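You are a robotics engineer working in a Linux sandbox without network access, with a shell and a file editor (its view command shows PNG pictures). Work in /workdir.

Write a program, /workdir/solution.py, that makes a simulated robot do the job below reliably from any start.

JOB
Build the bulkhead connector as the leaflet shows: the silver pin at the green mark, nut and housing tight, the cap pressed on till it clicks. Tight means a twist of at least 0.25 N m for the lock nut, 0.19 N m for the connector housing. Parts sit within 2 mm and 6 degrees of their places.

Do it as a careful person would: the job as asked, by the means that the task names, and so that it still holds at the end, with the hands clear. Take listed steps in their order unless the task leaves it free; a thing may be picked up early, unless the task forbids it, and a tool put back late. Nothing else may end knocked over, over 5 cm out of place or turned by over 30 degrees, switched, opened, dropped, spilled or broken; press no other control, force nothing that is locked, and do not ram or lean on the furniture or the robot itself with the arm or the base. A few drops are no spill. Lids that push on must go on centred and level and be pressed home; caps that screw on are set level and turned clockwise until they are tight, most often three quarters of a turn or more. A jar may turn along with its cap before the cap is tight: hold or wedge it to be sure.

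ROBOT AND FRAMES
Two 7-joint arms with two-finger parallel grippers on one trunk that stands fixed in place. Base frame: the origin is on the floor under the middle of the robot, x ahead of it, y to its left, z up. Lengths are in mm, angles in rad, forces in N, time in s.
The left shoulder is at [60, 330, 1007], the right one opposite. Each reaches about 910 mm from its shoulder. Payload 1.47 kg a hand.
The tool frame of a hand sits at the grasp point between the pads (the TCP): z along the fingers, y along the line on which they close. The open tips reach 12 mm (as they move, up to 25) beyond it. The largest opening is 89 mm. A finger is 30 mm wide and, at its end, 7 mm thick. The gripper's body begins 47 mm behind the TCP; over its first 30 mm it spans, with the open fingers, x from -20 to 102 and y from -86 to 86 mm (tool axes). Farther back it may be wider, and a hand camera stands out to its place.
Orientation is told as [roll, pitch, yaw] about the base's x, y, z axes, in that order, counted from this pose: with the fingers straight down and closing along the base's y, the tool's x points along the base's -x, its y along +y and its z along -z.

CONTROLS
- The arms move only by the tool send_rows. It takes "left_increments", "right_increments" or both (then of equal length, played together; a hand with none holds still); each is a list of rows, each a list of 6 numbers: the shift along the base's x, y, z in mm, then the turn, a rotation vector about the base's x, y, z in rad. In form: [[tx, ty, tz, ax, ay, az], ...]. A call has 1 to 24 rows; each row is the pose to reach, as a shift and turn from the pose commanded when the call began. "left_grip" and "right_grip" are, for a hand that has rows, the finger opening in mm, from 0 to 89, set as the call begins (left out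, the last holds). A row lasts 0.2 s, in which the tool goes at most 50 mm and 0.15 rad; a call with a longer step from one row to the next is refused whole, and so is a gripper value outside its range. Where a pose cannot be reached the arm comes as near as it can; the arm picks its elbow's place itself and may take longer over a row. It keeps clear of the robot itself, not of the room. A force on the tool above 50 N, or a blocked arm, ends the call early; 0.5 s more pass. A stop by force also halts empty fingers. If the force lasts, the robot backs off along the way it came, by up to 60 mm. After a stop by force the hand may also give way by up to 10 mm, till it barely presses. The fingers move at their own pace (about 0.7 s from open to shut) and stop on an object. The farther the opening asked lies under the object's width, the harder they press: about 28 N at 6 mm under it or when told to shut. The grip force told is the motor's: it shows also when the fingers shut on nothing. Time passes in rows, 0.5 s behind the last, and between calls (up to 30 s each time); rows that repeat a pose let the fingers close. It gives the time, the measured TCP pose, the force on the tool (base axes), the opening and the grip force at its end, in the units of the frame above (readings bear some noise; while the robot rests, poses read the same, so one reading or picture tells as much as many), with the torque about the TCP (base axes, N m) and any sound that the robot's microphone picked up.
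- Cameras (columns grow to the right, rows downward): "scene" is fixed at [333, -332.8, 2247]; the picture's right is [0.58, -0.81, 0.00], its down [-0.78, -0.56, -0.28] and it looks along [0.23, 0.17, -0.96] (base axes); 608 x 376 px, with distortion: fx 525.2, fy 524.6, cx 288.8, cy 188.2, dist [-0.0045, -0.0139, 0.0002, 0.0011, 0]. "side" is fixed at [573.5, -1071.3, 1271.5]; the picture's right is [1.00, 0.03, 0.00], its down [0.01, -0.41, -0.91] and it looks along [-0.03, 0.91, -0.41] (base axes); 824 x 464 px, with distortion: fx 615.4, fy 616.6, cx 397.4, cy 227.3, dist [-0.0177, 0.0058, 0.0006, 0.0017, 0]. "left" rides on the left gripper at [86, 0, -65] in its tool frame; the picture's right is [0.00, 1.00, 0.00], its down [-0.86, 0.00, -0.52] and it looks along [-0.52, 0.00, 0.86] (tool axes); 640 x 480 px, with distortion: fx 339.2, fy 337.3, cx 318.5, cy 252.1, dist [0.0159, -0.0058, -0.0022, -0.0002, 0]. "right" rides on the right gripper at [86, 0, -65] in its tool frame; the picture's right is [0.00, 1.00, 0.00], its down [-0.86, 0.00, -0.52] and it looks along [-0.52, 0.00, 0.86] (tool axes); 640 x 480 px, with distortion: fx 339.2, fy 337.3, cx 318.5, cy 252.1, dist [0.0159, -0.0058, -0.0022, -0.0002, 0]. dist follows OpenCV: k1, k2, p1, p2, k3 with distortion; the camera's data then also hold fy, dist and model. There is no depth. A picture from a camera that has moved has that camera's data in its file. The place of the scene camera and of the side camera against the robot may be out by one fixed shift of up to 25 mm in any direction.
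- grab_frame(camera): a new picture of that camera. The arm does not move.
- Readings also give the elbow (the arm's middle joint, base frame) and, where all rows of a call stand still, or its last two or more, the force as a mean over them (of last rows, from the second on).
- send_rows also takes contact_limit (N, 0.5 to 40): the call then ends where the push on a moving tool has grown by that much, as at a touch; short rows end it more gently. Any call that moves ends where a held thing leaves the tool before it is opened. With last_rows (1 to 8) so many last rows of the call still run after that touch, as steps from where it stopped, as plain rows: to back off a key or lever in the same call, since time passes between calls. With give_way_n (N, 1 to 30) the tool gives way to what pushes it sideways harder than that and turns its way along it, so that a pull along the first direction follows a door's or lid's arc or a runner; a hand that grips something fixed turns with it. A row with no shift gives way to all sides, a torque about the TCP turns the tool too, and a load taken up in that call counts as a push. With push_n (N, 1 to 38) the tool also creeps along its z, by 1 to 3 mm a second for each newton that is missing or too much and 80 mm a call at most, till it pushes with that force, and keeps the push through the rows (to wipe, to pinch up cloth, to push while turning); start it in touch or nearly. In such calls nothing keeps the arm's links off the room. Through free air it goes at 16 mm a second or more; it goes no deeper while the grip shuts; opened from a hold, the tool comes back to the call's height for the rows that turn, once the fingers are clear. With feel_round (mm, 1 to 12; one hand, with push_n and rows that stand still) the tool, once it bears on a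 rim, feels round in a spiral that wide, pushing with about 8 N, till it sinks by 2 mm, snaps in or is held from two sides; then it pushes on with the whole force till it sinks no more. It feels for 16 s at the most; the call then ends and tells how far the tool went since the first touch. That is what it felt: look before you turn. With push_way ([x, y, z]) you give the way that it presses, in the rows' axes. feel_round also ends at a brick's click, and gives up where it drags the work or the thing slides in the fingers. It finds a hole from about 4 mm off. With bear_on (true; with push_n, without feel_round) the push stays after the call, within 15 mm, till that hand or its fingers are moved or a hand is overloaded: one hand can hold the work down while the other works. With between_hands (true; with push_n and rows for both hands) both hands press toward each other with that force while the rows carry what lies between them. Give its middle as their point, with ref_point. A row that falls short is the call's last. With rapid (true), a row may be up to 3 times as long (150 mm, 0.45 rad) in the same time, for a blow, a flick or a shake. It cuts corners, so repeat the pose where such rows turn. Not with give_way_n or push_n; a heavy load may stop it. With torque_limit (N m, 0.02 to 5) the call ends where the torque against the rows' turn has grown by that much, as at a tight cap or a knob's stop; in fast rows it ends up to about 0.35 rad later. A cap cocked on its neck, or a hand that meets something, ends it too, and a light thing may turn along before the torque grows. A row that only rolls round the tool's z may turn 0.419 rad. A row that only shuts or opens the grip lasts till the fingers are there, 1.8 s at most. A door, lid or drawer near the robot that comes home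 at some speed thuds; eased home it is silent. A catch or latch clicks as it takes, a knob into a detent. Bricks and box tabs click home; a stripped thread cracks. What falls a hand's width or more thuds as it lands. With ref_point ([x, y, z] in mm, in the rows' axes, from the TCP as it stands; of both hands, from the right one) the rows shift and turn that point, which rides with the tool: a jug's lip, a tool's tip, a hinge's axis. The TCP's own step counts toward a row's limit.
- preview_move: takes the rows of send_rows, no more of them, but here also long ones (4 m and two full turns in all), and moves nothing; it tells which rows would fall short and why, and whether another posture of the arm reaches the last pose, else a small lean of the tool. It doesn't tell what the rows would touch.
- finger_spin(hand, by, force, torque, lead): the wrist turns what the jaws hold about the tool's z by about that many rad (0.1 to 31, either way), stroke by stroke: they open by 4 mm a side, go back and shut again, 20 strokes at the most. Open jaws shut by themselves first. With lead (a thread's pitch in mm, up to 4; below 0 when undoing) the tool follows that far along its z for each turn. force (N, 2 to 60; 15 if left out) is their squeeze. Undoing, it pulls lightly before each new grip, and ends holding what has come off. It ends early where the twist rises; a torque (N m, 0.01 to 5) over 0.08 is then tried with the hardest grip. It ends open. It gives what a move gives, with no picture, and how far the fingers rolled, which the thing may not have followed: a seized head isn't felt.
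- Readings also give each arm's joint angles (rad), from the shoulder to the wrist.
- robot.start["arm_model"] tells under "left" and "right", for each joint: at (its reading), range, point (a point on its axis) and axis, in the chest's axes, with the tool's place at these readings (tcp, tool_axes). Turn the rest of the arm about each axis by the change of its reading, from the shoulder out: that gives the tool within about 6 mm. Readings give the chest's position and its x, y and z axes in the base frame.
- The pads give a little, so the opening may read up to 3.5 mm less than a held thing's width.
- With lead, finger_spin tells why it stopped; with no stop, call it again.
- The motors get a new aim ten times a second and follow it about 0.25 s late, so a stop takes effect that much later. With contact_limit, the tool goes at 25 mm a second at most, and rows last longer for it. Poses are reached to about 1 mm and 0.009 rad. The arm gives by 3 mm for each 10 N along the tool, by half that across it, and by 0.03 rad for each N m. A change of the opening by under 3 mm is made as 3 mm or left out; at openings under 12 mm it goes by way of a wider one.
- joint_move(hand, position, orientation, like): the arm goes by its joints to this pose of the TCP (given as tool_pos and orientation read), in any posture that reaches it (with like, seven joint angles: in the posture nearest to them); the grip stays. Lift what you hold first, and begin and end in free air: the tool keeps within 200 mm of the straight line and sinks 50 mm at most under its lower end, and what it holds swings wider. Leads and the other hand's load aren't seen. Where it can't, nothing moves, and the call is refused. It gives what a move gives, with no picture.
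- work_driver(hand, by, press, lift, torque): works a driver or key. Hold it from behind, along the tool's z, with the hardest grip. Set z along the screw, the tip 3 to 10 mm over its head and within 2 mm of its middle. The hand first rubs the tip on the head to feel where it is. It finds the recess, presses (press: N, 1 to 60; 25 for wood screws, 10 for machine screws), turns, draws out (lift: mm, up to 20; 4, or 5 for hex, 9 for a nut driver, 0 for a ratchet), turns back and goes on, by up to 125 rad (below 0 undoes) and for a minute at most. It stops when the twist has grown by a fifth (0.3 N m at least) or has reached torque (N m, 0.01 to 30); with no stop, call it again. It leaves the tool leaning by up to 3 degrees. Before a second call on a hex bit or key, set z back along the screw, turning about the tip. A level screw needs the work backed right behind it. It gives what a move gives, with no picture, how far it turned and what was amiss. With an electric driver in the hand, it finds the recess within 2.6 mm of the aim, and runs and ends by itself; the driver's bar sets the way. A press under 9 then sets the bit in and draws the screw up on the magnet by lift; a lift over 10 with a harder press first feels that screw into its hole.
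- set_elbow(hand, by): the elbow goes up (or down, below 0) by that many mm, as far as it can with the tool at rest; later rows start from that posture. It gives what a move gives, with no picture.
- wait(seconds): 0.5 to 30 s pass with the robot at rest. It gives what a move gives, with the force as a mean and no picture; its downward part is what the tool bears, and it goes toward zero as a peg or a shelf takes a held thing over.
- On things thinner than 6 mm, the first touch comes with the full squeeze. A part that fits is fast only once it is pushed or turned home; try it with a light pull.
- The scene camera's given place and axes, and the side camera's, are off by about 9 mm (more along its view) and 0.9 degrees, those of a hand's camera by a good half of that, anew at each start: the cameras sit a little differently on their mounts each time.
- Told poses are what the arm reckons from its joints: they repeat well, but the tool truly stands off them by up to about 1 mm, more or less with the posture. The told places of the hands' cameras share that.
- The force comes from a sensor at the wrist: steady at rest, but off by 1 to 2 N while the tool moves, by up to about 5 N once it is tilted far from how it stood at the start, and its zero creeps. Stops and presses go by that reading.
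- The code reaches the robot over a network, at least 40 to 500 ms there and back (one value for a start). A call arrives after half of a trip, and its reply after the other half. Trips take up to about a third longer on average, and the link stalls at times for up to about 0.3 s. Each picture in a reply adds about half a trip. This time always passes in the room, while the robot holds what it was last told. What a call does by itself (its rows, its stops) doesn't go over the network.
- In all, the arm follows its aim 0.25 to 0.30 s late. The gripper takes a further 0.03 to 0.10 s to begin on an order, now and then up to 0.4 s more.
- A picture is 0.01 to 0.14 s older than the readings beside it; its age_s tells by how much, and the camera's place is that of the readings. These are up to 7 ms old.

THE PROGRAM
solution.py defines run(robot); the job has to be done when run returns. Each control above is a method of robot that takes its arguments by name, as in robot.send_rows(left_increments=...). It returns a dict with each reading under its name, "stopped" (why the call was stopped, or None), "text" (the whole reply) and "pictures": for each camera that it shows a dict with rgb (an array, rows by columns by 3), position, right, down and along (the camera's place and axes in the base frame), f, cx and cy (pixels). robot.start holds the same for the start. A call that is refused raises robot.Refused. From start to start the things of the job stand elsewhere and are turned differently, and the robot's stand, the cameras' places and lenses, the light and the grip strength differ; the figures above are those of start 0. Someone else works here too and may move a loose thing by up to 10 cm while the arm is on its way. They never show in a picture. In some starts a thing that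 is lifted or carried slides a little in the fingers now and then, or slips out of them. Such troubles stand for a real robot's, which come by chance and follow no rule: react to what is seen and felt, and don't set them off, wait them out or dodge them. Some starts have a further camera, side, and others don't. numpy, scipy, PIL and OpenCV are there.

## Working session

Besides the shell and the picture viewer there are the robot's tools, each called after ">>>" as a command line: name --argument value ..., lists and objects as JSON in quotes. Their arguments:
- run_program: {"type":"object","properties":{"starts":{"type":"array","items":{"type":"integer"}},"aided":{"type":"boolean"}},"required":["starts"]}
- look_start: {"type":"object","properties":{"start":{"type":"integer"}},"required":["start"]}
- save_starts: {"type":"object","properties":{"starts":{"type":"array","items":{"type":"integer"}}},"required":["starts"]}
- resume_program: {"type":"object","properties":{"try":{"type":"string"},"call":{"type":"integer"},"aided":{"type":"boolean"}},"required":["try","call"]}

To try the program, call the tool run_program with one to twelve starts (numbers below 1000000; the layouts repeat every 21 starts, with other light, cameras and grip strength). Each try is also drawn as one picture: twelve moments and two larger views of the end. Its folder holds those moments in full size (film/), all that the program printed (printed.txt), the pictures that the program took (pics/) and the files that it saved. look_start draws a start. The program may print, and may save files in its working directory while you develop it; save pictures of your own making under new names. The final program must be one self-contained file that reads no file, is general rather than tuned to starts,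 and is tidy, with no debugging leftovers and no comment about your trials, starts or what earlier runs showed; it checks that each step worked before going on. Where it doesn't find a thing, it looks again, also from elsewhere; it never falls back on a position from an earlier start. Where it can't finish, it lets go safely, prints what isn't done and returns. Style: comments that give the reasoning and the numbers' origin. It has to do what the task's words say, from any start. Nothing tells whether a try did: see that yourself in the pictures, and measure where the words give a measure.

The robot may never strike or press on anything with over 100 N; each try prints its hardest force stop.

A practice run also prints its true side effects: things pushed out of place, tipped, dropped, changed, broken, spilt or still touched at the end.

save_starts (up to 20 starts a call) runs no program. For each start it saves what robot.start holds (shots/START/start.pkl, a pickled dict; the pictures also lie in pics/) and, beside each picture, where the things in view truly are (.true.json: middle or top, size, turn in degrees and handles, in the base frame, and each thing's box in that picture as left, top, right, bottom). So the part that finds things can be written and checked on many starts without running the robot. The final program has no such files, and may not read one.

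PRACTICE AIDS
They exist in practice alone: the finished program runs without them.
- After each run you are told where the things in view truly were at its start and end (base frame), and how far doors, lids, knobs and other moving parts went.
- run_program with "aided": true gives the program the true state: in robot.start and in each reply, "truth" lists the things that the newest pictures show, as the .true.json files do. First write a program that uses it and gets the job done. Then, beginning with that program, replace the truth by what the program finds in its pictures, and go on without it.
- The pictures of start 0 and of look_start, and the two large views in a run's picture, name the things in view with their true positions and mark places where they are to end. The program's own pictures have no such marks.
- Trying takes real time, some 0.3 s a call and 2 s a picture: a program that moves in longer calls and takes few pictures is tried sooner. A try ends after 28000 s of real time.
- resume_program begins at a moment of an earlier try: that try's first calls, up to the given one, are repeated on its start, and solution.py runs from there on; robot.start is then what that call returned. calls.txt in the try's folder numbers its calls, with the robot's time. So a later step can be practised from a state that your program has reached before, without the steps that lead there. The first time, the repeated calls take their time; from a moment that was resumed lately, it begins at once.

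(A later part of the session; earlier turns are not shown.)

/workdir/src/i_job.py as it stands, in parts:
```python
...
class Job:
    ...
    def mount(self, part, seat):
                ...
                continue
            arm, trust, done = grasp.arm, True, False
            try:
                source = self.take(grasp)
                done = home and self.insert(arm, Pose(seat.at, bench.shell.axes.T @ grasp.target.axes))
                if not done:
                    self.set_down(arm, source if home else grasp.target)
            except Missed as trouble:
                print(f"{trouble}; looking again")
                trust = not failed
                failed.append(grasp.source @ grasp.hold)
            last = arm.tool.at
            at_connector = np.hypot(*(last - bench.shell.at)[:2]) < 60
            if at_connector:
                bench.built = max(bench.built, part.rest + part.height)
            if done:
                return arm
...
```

```bash
cd /workdir; for d in runs/049*; do echo == $d; grep -E "SEEK|PRINT|^X|inspect| press [a-z]* *[a-z]* \(" $d/log.txt | grep -v "done. Not" | sed 's/dyaw [-0-9.]*//; s/yaw [-0-9.]* //; s/trust True//; s/; looking again//; s/cpu.*//'| cut -c1-150; done
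```

```text
== runs/049_start132
PRINT FORCED gasket 24
  SEEK gasket  True fallen True [712.4  77.5 775.2] tilt 34.3 axis h96 err [ 0.2 -0.4 -0.1]  truetilt 32 
  SEEK gasket  True fallen False [580.8 -25.  740. ] tilt 0.0 axis h67 err [ 0.8 -0.   0. ]  truetilt 0 
PRINT the gasket is not where it was
  SEEK gasket trust False True fallen False [627.5 -69.2 740. ] tilt 0.0 axis h-70 err [-0.5 -0.2  0. ]  truetilt 0 
  press gasket (10, 90) above -0.4
  press gasket (10, 0) above -0.1
X gasket ok calls 108 view 40 [(array([ 0.6, -0.3, 26. ]), 0, -166.0)]
PRINT FORCED lock nut 7
  SEEK lock nut  True fallen False [783.7 328.2 740. ] tilt 0.0 axis h105 err [ 0.7  1.2 -0.5]  truetilt 0 
  inspect lock nut want 36 [ 0.2 -0.  35.8] tilt 0.6 [0.82] err [0.6 0.  0.3]  truetilt 0
X lock nut ok calls 90 view 46 [(array([-0.5, -0.1, 32. ]), 0, -7.0)]
PRINT FORCED lower insert 14
  SEEK lower insert  True fallen True [698.   52.8 785.4] tilt 0.1 axis h124 err [-1.8  0.4  0.9]  truetilt 0 
  SEEK lower insert  True fallen False [601.6  50.4 740. ] tilt 0.0 axis h-83 err [0.6 0.6 0.5]  truetilt 0 
  inspect lower insert want 24 [-0.6  0.1 24.7] tilt 1.4 [0.94] err [-0.7  0.4  1.1]  truetilt 0
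X lower insert ok calls 69 view 61 [(array([ 1.4, -0.6, 39. ]), 0, -91.0)]
== runs/049_start133
PRINT FORCED gasket 25
  SEEK gasket  True fallen True [665.6  76.4 775.8] tilt 32.3 axis h88 err [ 0.6 -0.6  0.5]  truetilt 32 
  SEEK gasket  True fallen False [580.3 300.4 740. ] tilt 0.0 axis h9 err [1.3 0.4 0. ]  truetilt 0 
  press gasket (10, 90) above 0.0
  press gasket (10, 0) above -0.7
X gasket ok calls 76 view 30 [(array([ 0.6,  0.1, 26. ]), 0, -176.0)]
PRINT FORCED lock nut 25
  SEEK lock nut  True fallen True [671.3  85.4 774.4] tilt 30.7 axis h81 err [ 0.7 -0.3  0.3]  truetilt 30 
  SEEK lock nut  True fallen False [579.9 300.3 740. ] tilt 0.0 axis h-105 err [ 0.9  0.3 -0.5]  truetilt 0 
  inspect lock nut want 36 [ 0.2  0.1 35.9] tilt 0.9 [0.87] err [ 0.3 -0.5  0.4]  truetilt 0
X lock nut ok calls 121 view 45 [(array([-0.1,  0.5, 32. ]), 0, -18.0)]
  SEEK lower insert  True fallen False [601.1 375.4 740. ] tilt 0.0 axis h-32 err [1.9 0.4 0.5]  truetilt 0 
PRINT Stopped: row 1 steps farther than a row can; nothing moved. Not done: gasket, lock nut, lower insert, pins, seal disc, upper insert, housing, co
== runs/049_start134
PRINT FORCED gasket 21
  SEEK gasket  True fallen True [665.4  26.  775.1] tilt 33.5 axis h90 err [ 0.4 -0.9 -0.2]  truetilt 32 
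  SEEK gasket  True fallen False [ 581.8 -274.4  740. ] tilt 0.0 axis h23 err [0.8 0.6 0. ]  truetilt 0 
  press gasket (10, 90) above -0.5
  press gasket (10, 0) above -0.7
X gasket ok calls 79 view 30 [(array([ 0.8,  1.7, 26. ]), 0, 167.0)]
PRINT FORCED lock nut 12
  SEEK lock nut  True fallen True [664.7  28.1 775.6] tilt 32.9 axis h90 err [ 0.7 -0.5  0.3]  truetilt 32 
  SEEK lock nut  True fallen False [580.9 249.9 740. ] tilt 0.0 axis h169 err [ 0.9 -0.1 -0.5]  truetilt 0 
  inspect lock nut want 36 [ 0.1  0.1 35.6] tilt 1.3 [0.8] err [-0.4 -1.2  0.1]  truetilt 0
X lock nut ok calls 127 view 45 [(array([ 0.5,  0.3, 32. ]), 0, -106.0)]
PRINT FORCED lower insert 6
  SEEK lower insert  True fallen True [659.4  16.6 785.7] tilt 1.0 axis h42 err [-2.2  0.3  1.2]  truetilt 0 
  SEEK lower insert  True fallen False [580.7 175.8 740. ] tilt 0.0 axis h28 err [0.6 0.1 0.5]  truetilt 0 
  inspect lower insert want 24 [-0.4 -0.  24.8] tilt 1.4 [0.93] err [-0.6 -1.1  1.3]  truetilt 0
X lower insert ok calls 69 view 60 [(array([ 1.5,  1.3, 39. ]), 0, -91.0)]
== runs/049_start135
PRINT FORCED gasket 15
  SEEK gasket  True fallen True [665.9 -24.4 775.4] tilt 34.7 axis h88 err [-0.1 -1.3 -0.9]  truetilt 33 
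  SEEK gasket  True fallen False [ 582.8 -326.8  740. ] tilt 0.0 axis h12 err [0.8 0.2 0. ]  truetilt 0 
  press gasket (10, 90) above 5.8
  press gasket (10, 0) above -0.5
  press gasket (10, 45) above -0.3
X gasket ok calls 80 view 29 [(array([ 0.4,  0.3, 26. ]), 0, 142.0)]
PRINT FORCED lock nut 12
  SEEK lock nut  True fallen True [665.7 -23.  775.8] tilt 32.8 axis h89 err [ 0.7 -0.5  0.5]  truetilt 33 
  SEEK lock nut  True fallen False [601.4 225.7 740. ] tilt 0.0 axis h178 err [ 0.4 -0.3 -0.5]  truetilt 0 
  inspect lock nut want 36 [ 0.1  0.  35.7] tilt 0.9 [0.83] err [-0.3 -0.1  0.2]  truetilt 0
X lock nut ok calls 128 view 44 [(array([ 0.4,  0.2, 32. ]), 0, -130.0)]
PRINT FORCED lower insert 2
  SEEK lower insert  True fallen True [650.1 -47.9 785.6] tilt 0.5 axis h65 err [-0.4 -1.7  1.1]  truetilt 0 
  SEEK lower insert  True fallen False [580.8  49.4 740. ] tilt 0.0 axis h-21 err [0.5 0.  0.5]  truetilt 0 
  inspect lower insert want 24 [-0.1 -0.  25.2] tilt 1.1 [1.0] err [ 0.2 -0.4  1.7]  truetilt 0
X lower insert ok calls 70 view 59 [(array([ 0.9,  0.5, 39. ]), 0, -91.0)]
== runs/049_start136
PRINT FORCED gasket 9
  SEEK gasket  True fallen True [664.9 -29.8 777.6] tilt 30.1 axis h93 err [-0.2 -0.8 -0.7]  truetilt 30 
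PRINT the gasket slipped out of the fingers
  SEEK gasket trust False True fallen False [ 576.1 -320.2  740. ] tilt 0.0 axis h2 err [ 1.1 -0.2  0. ]  truetilt 0 
  press gasket (10, 90) above 0.4
  press gasket (10, 0) above 0.4
X gasket ok calls 91 view 36 [(array([ 0.9,  0.3, 26. ]), 0, -119.0)]
PRINT FORCED lock nut 14
  SEEK lock nut  True fallen True [668.6   6.1 764. ] tilt 10.6 axis h86 err [-0.3 -0.   1.4]  truetilt 11 
  SEEK lock nut  True fallen False [580.5 200.9 740. ] tilt 0.0 axis h180 err [-0.5 -0.1 -0.5]  truetilt 0 
  inspect lock nut want 36 [ 0.3  0.  35.9] tilt 0.9 [0.79] err [0.5 0.5 0.4]  truetilt 0
X lock nut ok calls 131 view 51 [(array([-0.2, -0.4, 32. ]), 0, -158.0)]
PRINT FORCED lower insert 10
  SEEK lower insert  True fallen True [682.1 -38.3 785.4] tilt 0.4 axis h-89 err [-1.4  1.4  0.9]  truetilt 0 
  SEEK lower insert  True fallen False [580.6 150.3 740. ] tilt 0.0 axis h37 err [-0.7 -0.   0.5]  truetilt 0 
  inspect lower insert want 24 [ 0.1 -0.1 24.7] tilt 1.5 [0.99] err [-0.5 -0.2  1.2]  truetilt 0
X lower insert ok calls 69 view 66 [(array([ 1.9,  0.4, 39. ]), 0, -91.0)]
== runs/049_start137
PRINT FORCED gasket 12
  SEEK gasket  True fallen True [661.4  28.8 775.7] tilt 32.7 axis h100 err [ 0.2 -0.2  0.4]  truetilt 32 
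  SEEK gasket  True fallen False [ 581.6 -274.9  740. ] tilt 0.0 axis h23 err [0.6 0.1 0. ]  truetilt 0 
PRINT the gasket is not where it was
  SEEK gasket trust False True fallen False [ 603.  -344.2  740. ] tilt 0.0 axis h-2 err [0.  0.8 0. ]  truetilt 0 
  press gasket (10, 90) above -0.4
  press gasket (10, 0) above -0.8
X gasket ok calls 99 view 38 [(array([ 0.5,  1. , 26. ]), 0, -178.0)]
PRINT FORCED lock nut 12
  SEEK lock nut  True fallen True [657.   14.  778.4] tilt 31.6 axis h124 err [0.7 1.  0.2]  truetilt 30 
  SEEK lock nut  True fallen False [ 579.7 -274.7  740. ] tilt 0.0 axis h162 err [-0.3  0.3 -0.5]  truetilt 0 
  inspect lock nut want 36 [ 0.2  0.1 35.5] tilt 1.2 [0.75] err [-0.2  0.3  0. ]  truetilt 0
X lock nut ok calls 132 view 53 [(array([ 0.3, -1.2, 32. ]), 0, -130.0)]
PRINT FORCED lower insert 2
  SEEK lower insert  True fallen True [675.8   1.9 758.2] tilt 11.6 axis h-180 err [ 10.7   2.7 -22.4]  truetilt 50 
  SEEK lower insert trust False False fallen False None   
X lower insert there is no clear way to take the lower insert calls 73 view 81 [(array([-1.7, -2.2, 56. ]), 50, -81.0)]
== runs/049_start138
PRINT FORCED gasket 23
  SEEK gasket  True fallen True [662.6  27.2 776.1] tilt 31.4 axis h98 err [ 0.5 -0.8 -0.2]  truetilt 32 
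PRINT the gasket slipped out of the fingers
  SEEK gasket trust False True fallen True [659.9  22.  777.6] tilt 29.2 axis h107 err [ 0.7 -0.   0.4]  truetilt 29 
PRINT the gasket slipped out of the fingers
  SEEK gasket trust False True fallen False [570.2 258.  740. ] tilt 0.0 axis h89 err [ 0.2 -0.   0. ]  truetilt 0 
  press gasket (10, 90) above -1.1
  press gasket (10, 0) above -4.3
X gasket ok calls 117 view 46 [(array([ 1.6, -0.8, 26. ]), 0, -88.0)]
PRINT FORCED lock nut 7
  SEEK lock nut  True fallen True [667.1  13.5 779.3] tilt 32.6 axis h85 err [ 0.3 -0.1  0.1]  truetilt 31 
  SEEK lock nut  True fallen False [580.9 250.6 740. ] tilt 0.0 axis h-166 err [ 0.9  0.6 -0.5]  truetilt 0 
  inspect lock nut want 36 [ 0.1  0.1 35.7] tilt 0.7 [0.8] err [-0.5  0.3  0.2]  truetilt 0
X lock nut ok calls 122 view 61 [(array([ 0.6, -0.2, 32. ]), 0, -41.0)]
  SEEK lower insert  True fallen False [ 582.1 -225.   740. ] tilt 0.0 axis h40 err [ 0.8 -1.1  0.5]  truetilt 0 
PRINT FORCED lower insert 2
  SEEK lower insert  True fallen True [659.1 -10.6 785.8] tilt 0.7 axis h-120 err [-0.3 -0.2  1.4]  truetilt 0 
  SEEK lower insert  True fallen False [ 580.3 -125.3  740. ] tilt 0.0 axis h9 err [0.2 0.3 0.5]  truetilt 0 
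  inspect lower insert want 24 [-0.6  0.5 24.7] tilt 1.2 [0.93] err [-0.7  0.2  1.1]  truetilt 0
X lower insert ok calls 85 view 78 [(array([ 1.4,  0.1, 39. ]), 0, -90.0)]
== runs/049_start139
PRINT FORCED gasket 24
  SEEK gasket  True fallen True [664.4 -24.1 775.6] tilt 33.8 axis h91 err [-0.6  0.  -0.7]  truetilt 33 
PRINT the gasket slipped out of the fingers
  SEEK gasket trust False True fallen False [589.2 215.3 740. ] tilt 0.0 axis h96 err [-0.8 -0.7  0. ]  truetilt 0 
  press gasket (10, 90) above -0.8
  press gasket (10, 0) above -0.7
X gasket ok calls 93 view 37 [(array([ 1.9, -0.5, 26. ]), 0, 176.0)]
PRINT FORCED lock nut 11
  SEEK lock nut  True fallen True [648.7 -34.7 777.6] tilt 29.6 axis h140 err [-0.   0.7 -0.5]  truetilt 28 
  SEEK lock nut  True fallen False [ 582.2 -399.   740. ] tilt 0.0 axis h-12 err [ 1.2  1.  -0.5]  truetilt 0 
  inspect lock nut want 36 [ 0.2 -0.  35.8] tilt 1.6 [0.79] err [-0.3  0.4  0.3]  truetilt 0
X lock nut ok calls 121 view 52 [(array([ 0.5, -0.3, 32. ]), 0, -108.0)]
PRINT FORCED lower insert 25
  SEEK lower insert  True fallen True [ 656.5 -148.4  771.9] tilt 173.5 axis h-98 err [ 0.2  1.1 -1.5]  truetilt 174 
  SEEK lower insert trust False True fallen True [ 659.4 -140.4  769.9] tilt 178.8 axis h155 err [-0.   1.3 -1.6]  truetilt 180 
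  SEEK lower insert trust False True fallen True [ 680.1 -147.5  769.5] tilt 179.3 axis h-153 err [-1.2  1.4 -2. ]  truetilt 180 
  SEEK lower insert trust False True fallen True [ 722.5 -142.   770.5] tilt 178.9 axis h-149 err [ 0.   1.5 -1. ]  truetilt 180 
  SEEK lower insert trust False True fallen True [ 738.2 -123.9  770.3] tilt 179.5 axis h156 err [-1.5  0.4 -1.2]  truetilt 180 
  SEEK lower insert trust False True fallen True [ 729.9 -130.4  769.9] tilt 179.5 axis h25 err [-1.1 -0.3 -1.7]  truetilt 180 
  SEEK lower insert trust False True fallen True [ 712.8 -149.   769.5] tilt 179.7 axis h164 err [-0.8  0.1 -2. ]  truetilt 180 
  SEEK lower insert trust False True fallen True [ 759.2 -179.6  770.1] tilt 179.6 axis h-81 err [-1.1  0.3 -1.4]  truetilt 180 
  SEEK lower insert trust False True fallen True [ 764.6 -204.5  769.9] tilt 179.4 axis h-68 err [-0.2  0.3 -1.6]  truetilt 180 
  SEEK lower insert  True fallen True [ 618.6 -391.2  760.9] tilt 90.3 axis h89 err [ 0.2  0.3 -0.4]  truetilt 90 
  SEEK lower insert  True fallen False [ 575.  -397.6  740. ] tilt 0.0 axis h-18 err [0.2 0.4 0.5]  truetilt 0 
  inspect lower insert want 24 [-0.6 -0.2 24.2] tilt 1.6 [0.97] err [-0.9 -0.5  0.7]  truetilt 0
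X lower insert ok calls 341 view 148 [(array([ 1.7,  0.5, 39. ]), 0, -92.0)]
```

```bash
cd /workdir; ls src dev runs | head -120; wc -l src/*
```

```text
dev:
build.sh
cal0.pkl
collect1.py
ex1.py
ex10.py
ex11.py
ex12.py
ex13.py
ex14.py
ex15.py
ex16.py
ex17.py
ex18.py
ex19.py
ex2.py
ex20.py
ex21.py
ex22.py
ex23.py
ex24.py
ex25.py
ex26.py
ex27.py
ex3.py
ex4.py
ex5.py
ex6.py
ex7.py
ex8.py
ex9.py
joints.py
lib0.py
mont.py
mount_r0.npy
moves.py
off.py
pk.py
reg1.py
resume.sh
sub.py
t1.py
t2.py
t3.py
truth.py
vis0.py
vm.py
world.py
x_drop.py
x_gasket.py
x_near.py
x_pick.py
x_pins.py
x_resume.py
x_slip.py
z_debug.py

runs:
003_start0
004_start0
005_start0
006_start0
007_start0
008_start0
009_start0
010_start0
011_start0
012_start0
013_start0
014_start0
015_start0
016_start0
017_start0
018_start0
019_start1
019_start2
019_start5
020_start1
020_start11
020_start19
020_start20
020_start3
020_start4
020_start5
021_start3
022_start3
023_start2
023_start3
024_start0
024_start1
024_start4
024_start5
024_start6
024_start7
024_start8
024_start9
025_start10
025_start11
025_start12
025_start13
025_start14
025_start6
026_start13
026_start15
026_start16
026_start17
026_start18
026_start19
026_start20
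026_start6
027_start15
027_start19
027_start20
028_start19
028_start20
029_start0
029_start1
029_start12
029_start4
029_start8
  143 src/a_base.py
   82 src/b_view.py
  141 src/c_fit.py
  118 src/d_things.py
  114 src/e_find.py
  111 src/e_gone.py
  140 src/f_arm.py
  195 src/g_plan.py
  288 src/h_bench.py
  401 src/i_job.py
   22 src/j_run.py
 1755 total
```

```bash
cd /workdir; cat src/a_base.py src/b_view.py src/c_fit.py
```

```text
import contextlib
import copy
import functools
import itertools
from dataclasses import dataclass, field, replace

import cv2
import numpy as np
from scipy import ndimage
from scipy.optimize import least_squares
from scipy.spatial.transform import Rotation

# ---------------------------------------------------------------------------------------------
# Geometry helpers. Lengths are in mm; headings, leans and yaws are in degrees.
# ---------------------------------------------------------------------------------------------

UP = np.array([0.0, 0.0, 1.0])


def rot(vector):
    return Rotation.from_rotvec(vector).as_matrix()


def rotvec(matrix):
    return Rotation.from_matrix(matrix).as_rotvec()


def spin(angle):
    """The turn by so many degrees about the vertical."""
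    cos, sin = np.cos(np.radians(angle)), np.sin(np.radians(angle))
    return np.array([[cos, -sin, 0], [sin, cos, 0], [0, 0, 1]])


def level(heading):
    """The horizontal unit vector that points to this heading."""
    return spin(heading)[:, 0]


def heading_of(vector):
    return np.degrees(np.arctan2(vector[1], vector[0]))


def wrap(angle, period=360.0):
    return (angle + period / 2) % period - period / 2


def unit(vectors):
    return vectors / (np.linalg.norm(vectors, axis=-1, keepdims=True) + 1e-12)


def span(low, high, step):
    """Evenly spaced values from low to high, both included, at most a step apart."""
    return np.linspace(low, high, int(np.ceil((high - low) / step - 1e-9)) + 1)


def lattice(xs, ys, zs):
    return np.array(list(itertools.product(xs, ys, zs)), float)


@dataclass
class Pose:
    """A place and the axes (columns) of a thing; a @ b is b given in a's frame."""
    at: np.ndarray
    axes: np.ndarray = field(default_factory=lambda: np.eye(3))

    def __matmul__(self, other):
        return Pose(self.apply(other.at), self.axes @ other.axes)

    def apply(self, points):
        return np.asarray(points, float) @ self.axes.T + self.at

    def inverse(self):
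        return Pose(-self.at @ self.axes, self.axes.T)

    def shifted(self, by):
        return Pose(self.at + by, self.axes)

    def swing_to(self, other):
        """The turn to another pose apart from the change of yaw, as a rotation vector."""
        return rotvec(spin(-other.yaw) @ other.axes @ self.axes.T @ spin(self.yaw))

    def toward(self, other, share):
        """Part of the way to another pose; the yaw never passes 180, where the wrist has its stop."""
        axes = rot(share * self.swing_to(other)) @ spin(-self.yaw) @ self.axes
        return Pose(self.at + share * (other.at - self.at), spin(self.yaw + share * (other.yaw - self.yaw)) @ axes)

    def distance_to(self, other):
        return np.linalg.norm(other.at - self.at)

    def angle_to(self, other):
        return np.degrees(np.linalg.norm(rotvec(other.axes @ self.axes.T)))

    @property
    def yaw(self):
        return heading_of(self.axes[:, 0])

    @property
    def tilt(self):
        return np.degrees(np.arccos(np.clip(self.axes[2, 2], -1, 1)))


# ---------------------------------------------------------------------------------------------
# The hand
# ---------------------------------------------------------------------------------------------

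WIDE_OPEN = 89.0
PAD = 15.0  # half the width of a finger
# The hand camera in the tool frame (right, down, along), as the robot's description gives it.
CAMERA = Pose(np.array([86.0, 0.0, -65.0]), rot([0, -0.543, 0]) @ spin(90))
# A finger's thickness and half width at some distances behind its tip, read off the hand
# camera's pictures; the last row is the knuckle, which makes the stated 86 mm when wide open.
FINGER = np.array([[0, 7, 15], [14, 7, 15], [15, 13, 15], [36, 15, 16], [60, 41, 20]], float)


def hand_axes(heading, lean):
    """Tool axes with the camera toward the heading and the fingers leaning that way."""
    cos, sin = np.cos(np.radians(lean)), np.sin(np.radians(lean))
    return spin(heading) @ np.array([[cos, 0, sin], [0, -1, 0], [sin, 0, -cos]])


def tip_reach(opening):
    """How far the tips stand out beyond the TCP: they swing on 55 mm links from 12 to 25 mm."""
    return np.sqrt(55.0 ** 2 - (opening / 2 - 8.94) ** 2) - 30.04


def finger_points(opening, side, step=6.0):
    """Points on the edges and the outer face of one finger, in the tool frame."""
    points = []
    for back in span(0, FINGER[-1, 0], step):
        thick, half = (np.interp(back, FINGER[:, 0], FINGER[:, k]) for k in (1, 2))
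        points.append(lattice(span(-half, half, step), side * (opening / 2 + span(0, thick, 8)),
                              [tip_reach(opening) - back]))
    return np.vstack(points)


@functools.lru_cache(maxsize=None)
def hand_points(opening):
    """Points on fingers, knuckles, camera and wrist, in the tool frame."""
    knuckle = max(opening / 2 + 41, 60)
    wrist = [48 * level(a) - z * UP for a in range(0, 360, 15) for z in span(80, 260, 15)]
    return np.vstack([finger_points(opening, 1), finger_points(opening, -1),
                      lattice([-20, 0, 20], span(-knuckle, knuckle, 10), [-47, -62, -77]),
                      lattice(span(20, 102, 10), span(-30, 30, 10), [-47, -90]), wrist])


# ---------------------------------------------------------------------------------------------
# Pictures
# ---------------------------------------------------------------------------------------------

MAT = np.array([80.0, 115.0, 160.0])  # every picture is rescaled so that the mat has this colour


class View:
    """A hand camera's picture, with the pose of the tool that took it."""

    def __init__(self, picture, arm):
        self.arm, self.tool, self.opening = arm, arm.tool, arm.opening
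        self.lens = np.array([[picture["f"], 0, picture["cx"]],
                              [0, picture.get("fy", picture["f"]), picture["cy"]], [0, 0, 1]])
        self.distortion = np.array(picture.get("dist", np.zeros(5)), float)
        rgb = np.asarray(picture["rgb"], np.float32)
        red, green, blue = np.moveaxis(cv2.blur(rgb, (5, 5))[::4, ::4], 2, 0)
        bluish = (blue > 1.3 * red) & (blue > 1.1 * green) & (green > 1.1 * red) & (blue > 50)
        mat = np.median(rgb[::4, ::4][bluish], axis=0) if bluish.mean() > 0.03 else MAT
        self.rgb = rgb * (MAT / mat).astype(np.float32)
        self.size = np.array(rgb.shape[1::-1])
        self.free = self._not_fingers()

    @property
    def camera(self):
        return self.tool @ self.arm.mount

    def _not_fingers(self):
        free = np.ones(self.rgb.shape[:2], np.uint8)
        for side in (1, -1):
            points = finger_points(self.opening, side)
            backs = tip_reach(self.opening) - points[:, 2]
            for back in range(0, 60, 6):
                self._blank(free, self.tool.apply(points[np.abs(backs - back - 3) < 4]))
        return cv2.erode(free, np.ones((3, 3), np.uint8))

    def _blank(self, free, points):
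        cv2.fillConvexPoly(free, cv2.convexHull(np.round(self.project(points)).astype(np.int32)), 0)

    def without(self, *clouds):
        """The same picture, leaving out what these clouds of points hide."""
        view = copy.copy(self)
        view.free = self.free.copy()
        for points in clouds:
            self._blank(view.free, points)
        return view

    def project(self, points):
        camera = self.camera
        local = (points - camera.at) @ camera.axes
        depth = np.maximum(local[..., 2], 1.0)
        x, y = local[..., 0] / depth, local[..., 1] / depth
        k1, k2, p1, p2, k3 = self.distortion
        r2 = np.minimum(x * x + y * y, 2.5)  # the lens model only holds inside the picture
        bulge = 1 + r2 * (k1 + r2 * (k2 + r2 * k3))
        xd = x * bulge + 2 * p1 * x * y + p2 * (r2 + 2 * x * x)
        yd = y * bulge + p1 * (r2 + 2 * y * y) + 2 * p2 * x * y
        return np.stack([xd, yd], -1) * np.diag(self.lens)[:2] + self.lens[:2, 2]

    def inside(self, pixels, margin=3):
        return np.all((pixels > margin) & (pixels < self.size - 1 - margin), axis=-1)

    def sample(self, image, pixels):
        """The image's values at these pixels, interpolated."""
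        count = pixels.size // 2
        rows = np.resize(np.clip(pixels, -9, 9999).astype(np.float32), (count // 256 + 1, 256, 2))
        values = cv2.remap(image, rows, None, cv2.INTER_LINEAR, borderMode=cv2.BORDER_REPLICATE)
        return values.reshape(-1, *image.shape[2:])[:count].reshape(pixels.shape[:-1] + image.shape[2:])

    def shows(self, points):
        """Which points lie in the picture and clear of the fingers."""
        pixels = self.project(points)
        return self.inside(pixels) & (self.sample(self.free, pixels) > 0)

    def colours(self, points):
        return self.sample(self.rgb, self.project(points))

    def shade(self, weights, blur):
        """The picture as one weighted sum of red, green and blue."""
        return cv2.GaussianBlur(self.rgb @ np.array(weights, np.float32), (0, 0), blur)


# ---------------------------------------------------------------------------------------------
# Fitting known shapes to pictures
# ---------------------------------------------------------------------------------------------
# An edge is an array with one row per sample: its place, the direction across the edge (from
# the side where the shape's shade is high to the side where it is low) and the direction along it.

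def circle(radius, height, inward=False, centre=(0, 0)):
    count = max(12, int(2.5 * radius))
    out = np.array([level(a) for a in np.arange(count) * 360 / count])
    return np.hstack([np.r_[centre, height] + radius * out, -out if inward else out, np.cross(UP, out)])


def line(start, end, across, step=2.5):
    start, end = np.array(start, float), np.array(end, float)
    return np.array([np.r_[start + share * (end - start), across, unit(end - start)]
                     for share in span(0, 1, step / np.linalg.norm(end - start))])


def rectangle(half_x, half_y, height, inward=False, corner=6.0):
    """Four sides without their rounded corners."""
    sides = []
    for heading, out, half in zip((0, 90, 180, 270), [half_x, half_y] * 2, [half_y, half_x] * 2):
        middle, reach = out * level(heading) + height * UP, (half - corner) * level(heading + 90)
        sides.append(line(middle - reach, middle + reach, level(heading + 180 * inward)))
    return np.vstack(sides)


@dataclass
class Shape:
    """How a thing looks, in its own frame."""
    shade: tuple  # weights of red, green and blue that make it stand out
    contrast: float  # the usual fall of that shade across its edges
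    marks: list = ()  # edges on its upper faces
    tubes: list = ()  # (inner radius, outer radius, low, high): these give its silhouette
    flat: float = np.inf  # a key flat cuts it off this far toward -y

    def edges(self, eye):
        """The edges that can be seen from this place."""
        found = [edge[~self._hidden(edge, eye, False)] for edge in self.marks]
        for inner, outer, low, high in self.tubes:
            rims = [circle(outer, z) for z in (low, high)]
            rims += [circle(inner, z, inward=True) for z in (low, high) if inner]
            if np.hypot(*eye[:2]) > outer:
                turn = np.degrees(np.arccos(outer / np.hypot(*eye[:2])))
                rims += [line(outer * out + low * UP, outer * out + high * UP, out)
                         for out in (level(heading_of(eye) + turn), level(heading_of(eye) - turn))]
            found += [edge[~self._hidden(edge, eye, True)] for edge in rims]
        found = np.vstack(found)
        return found[found[:, 1] > -self.flat]

    def _hidden(self, edge, eye, backed):
        """Where the thing itself lies in front of the edge's outer side or, if backed, behind it."""
        points = edge[:, :3] + 0.2 * edge[:, 3:6] + (0 if backed else 1.1) * UP  # marks may be sunk
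        hidden = np.zeros(len(points), bool)
        for inner, outer, low, high in self.tubes:
            share = (span(low, high, 0.5)[:, None] - points[:, 2]) / (eye[2] - points[:, 2] + 1e-9)
            radii = np.linalg.norm(points[:, :2] + share[..., None] * (eye - points)[:, :2], axis=-1)
            hidden |= np.any((radii > inner) & (radii < outer) & (backed | (share > 0)), axis=0)
        return hidden


def seen_edges(view, shape, pose):
    edges = shape.edges(pose.inverse().apply(view.camera.at))
    return edges[view.shows(pose.apply(edges[:, :3]))] if len(edges) else edges


def best_pose(view, shape, poses, width=1.2):
    """Of poses near the first, the one at which the shade falls across most of the edges."""
    edges = seen_edges(view, shape, poses[0])
    if len(edges) < 10:
        return poses[0]
    image = view.shade(shape.shade, 1.0)
    ats, axes = np.array([p.at for p in poses]), np.array([p.axes for p in poses])
    high, low = (view.sample(image, view.project(
        ats[:, None] + (edges[:, :3] + side * width * edges[:, 3:6]) @ axes.transpose(0, 2, 1)))
        for side in (-1, 1))
    return poses[np.argmax(np.tanh((high - low) / shape.contrast).mean(axis=1))]


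class Trace:
    """Where a shape's edges really run in one picture, sought within reach pixels of a pose."""

    def __init__(self, view, shape, pose, reach):
        edges = seen_edges(view, shape, pose)
        self.view, self.expected = view, len(edges)
        if not len(edges):
            self.points, self.pixels, self.normals = np.zeros((0, 3)), np.zeros((0, 2)), np.zeros((0, 2))
            return
        pixels, across, along = (view.project(pose.apply(edges[:, :3] + nudge))
                                 for nudge in (0, 0.1 * edges[:, 3:6], 0.1 * edges[:, 6:]))
        normals = unit(along - pixels)[:, ::-1] * [1, -1]
        normals *= np.sign(np.sum(normals * (across - pixels), axis=1, keepdims=True))
        steps = span(-reach - 2, reach + 2, 0.25)
        profile = view.sample(view.shade(shape.shade, 0.7), pixels[:, None] + steps[:, None] * normals[:, None])
        fall, steps = profile[:, :-8] - profile[:, 8:], steps[4:-4]
        peak = np.argmax(fall, axis=1)
        height = fall.max(axis=1)
        weight = np.maximum(fall - 0.6 * height[:, None], 0) * (np.abs(steps - steps[peak, None]) < 1.6)
        offset = weight @ steps / (weight.sum(axis=1) + 1e-9)
        good = (height > 0.25 * shape.contrast) & (np.abs(steps[peak]) <= reach)
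        self.points, self.normals = edges[good, :3], normals[good]
        self.pixels = (pixels + offset[:, None] * normals)[good]

    def misses(self, pose):
        """How many pixels each traced point lies off the shape's edge at this pose."""
        return np.sum((self.view.project(pose.apply(self.points)) - self.pixels) * self.normals, axis=1)

    def support(self, pose):
        """The share of the expected edge points that the picture bears out."""
        return np.sum(np.abs(self.misses(pose)) < 1.0) / max(self.expected, 20)


def adjust(misses, slack, start):
    """The values, each held near zero by its slack, that make the misses (pixels) least."""
    slack = np.array(slack, float)

    def residuals(scaled):
        # Stray edges must not pull: a miss counts less and less beyond half a pixel.
        off = misses(scaled * slack) / 0.5
        return np.r_[np.sign(off) * np.sqrt(np.log1p(off ** 2)), scaled]

    return least_squares(residuals, start / slack, x_scale="jac", max_nfev=25).x * slack


def nudged(pose, change, frame=np.eye(3), pivot=np.zeros(3)):
    """The pose shifted (mm) and turned (degrees) about a point of its own, along a frame's axes."""
    axes = rot(frame @ np.radians(change[3:])) @ pose.axes
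    return Pose(pose.apply(pivot) + frame @ change[:3] - axes @ pivot, axes)


def fit(views, shape, pose, slack, frame=np.eye(3), pivot=np.zeros(3), reaches=(4, 2, 1.5)):
    """The pose refined on the pictures' edges, and its support."""
    start, change = pose, np.zeros(6)
    for reach in reaches:
        traces = [Trace(view, shape, pose, reach) for view in views]
        change = adjust(lambda values: np.concatenate(
            [trace.misses(nudged(start, values, frame, pivot)) for trace in traces]), slack, change)
        pose = nudged(start, change, frame, pivot)
    return pose, np.mean([trace.support(pose) for trace in traces])
```

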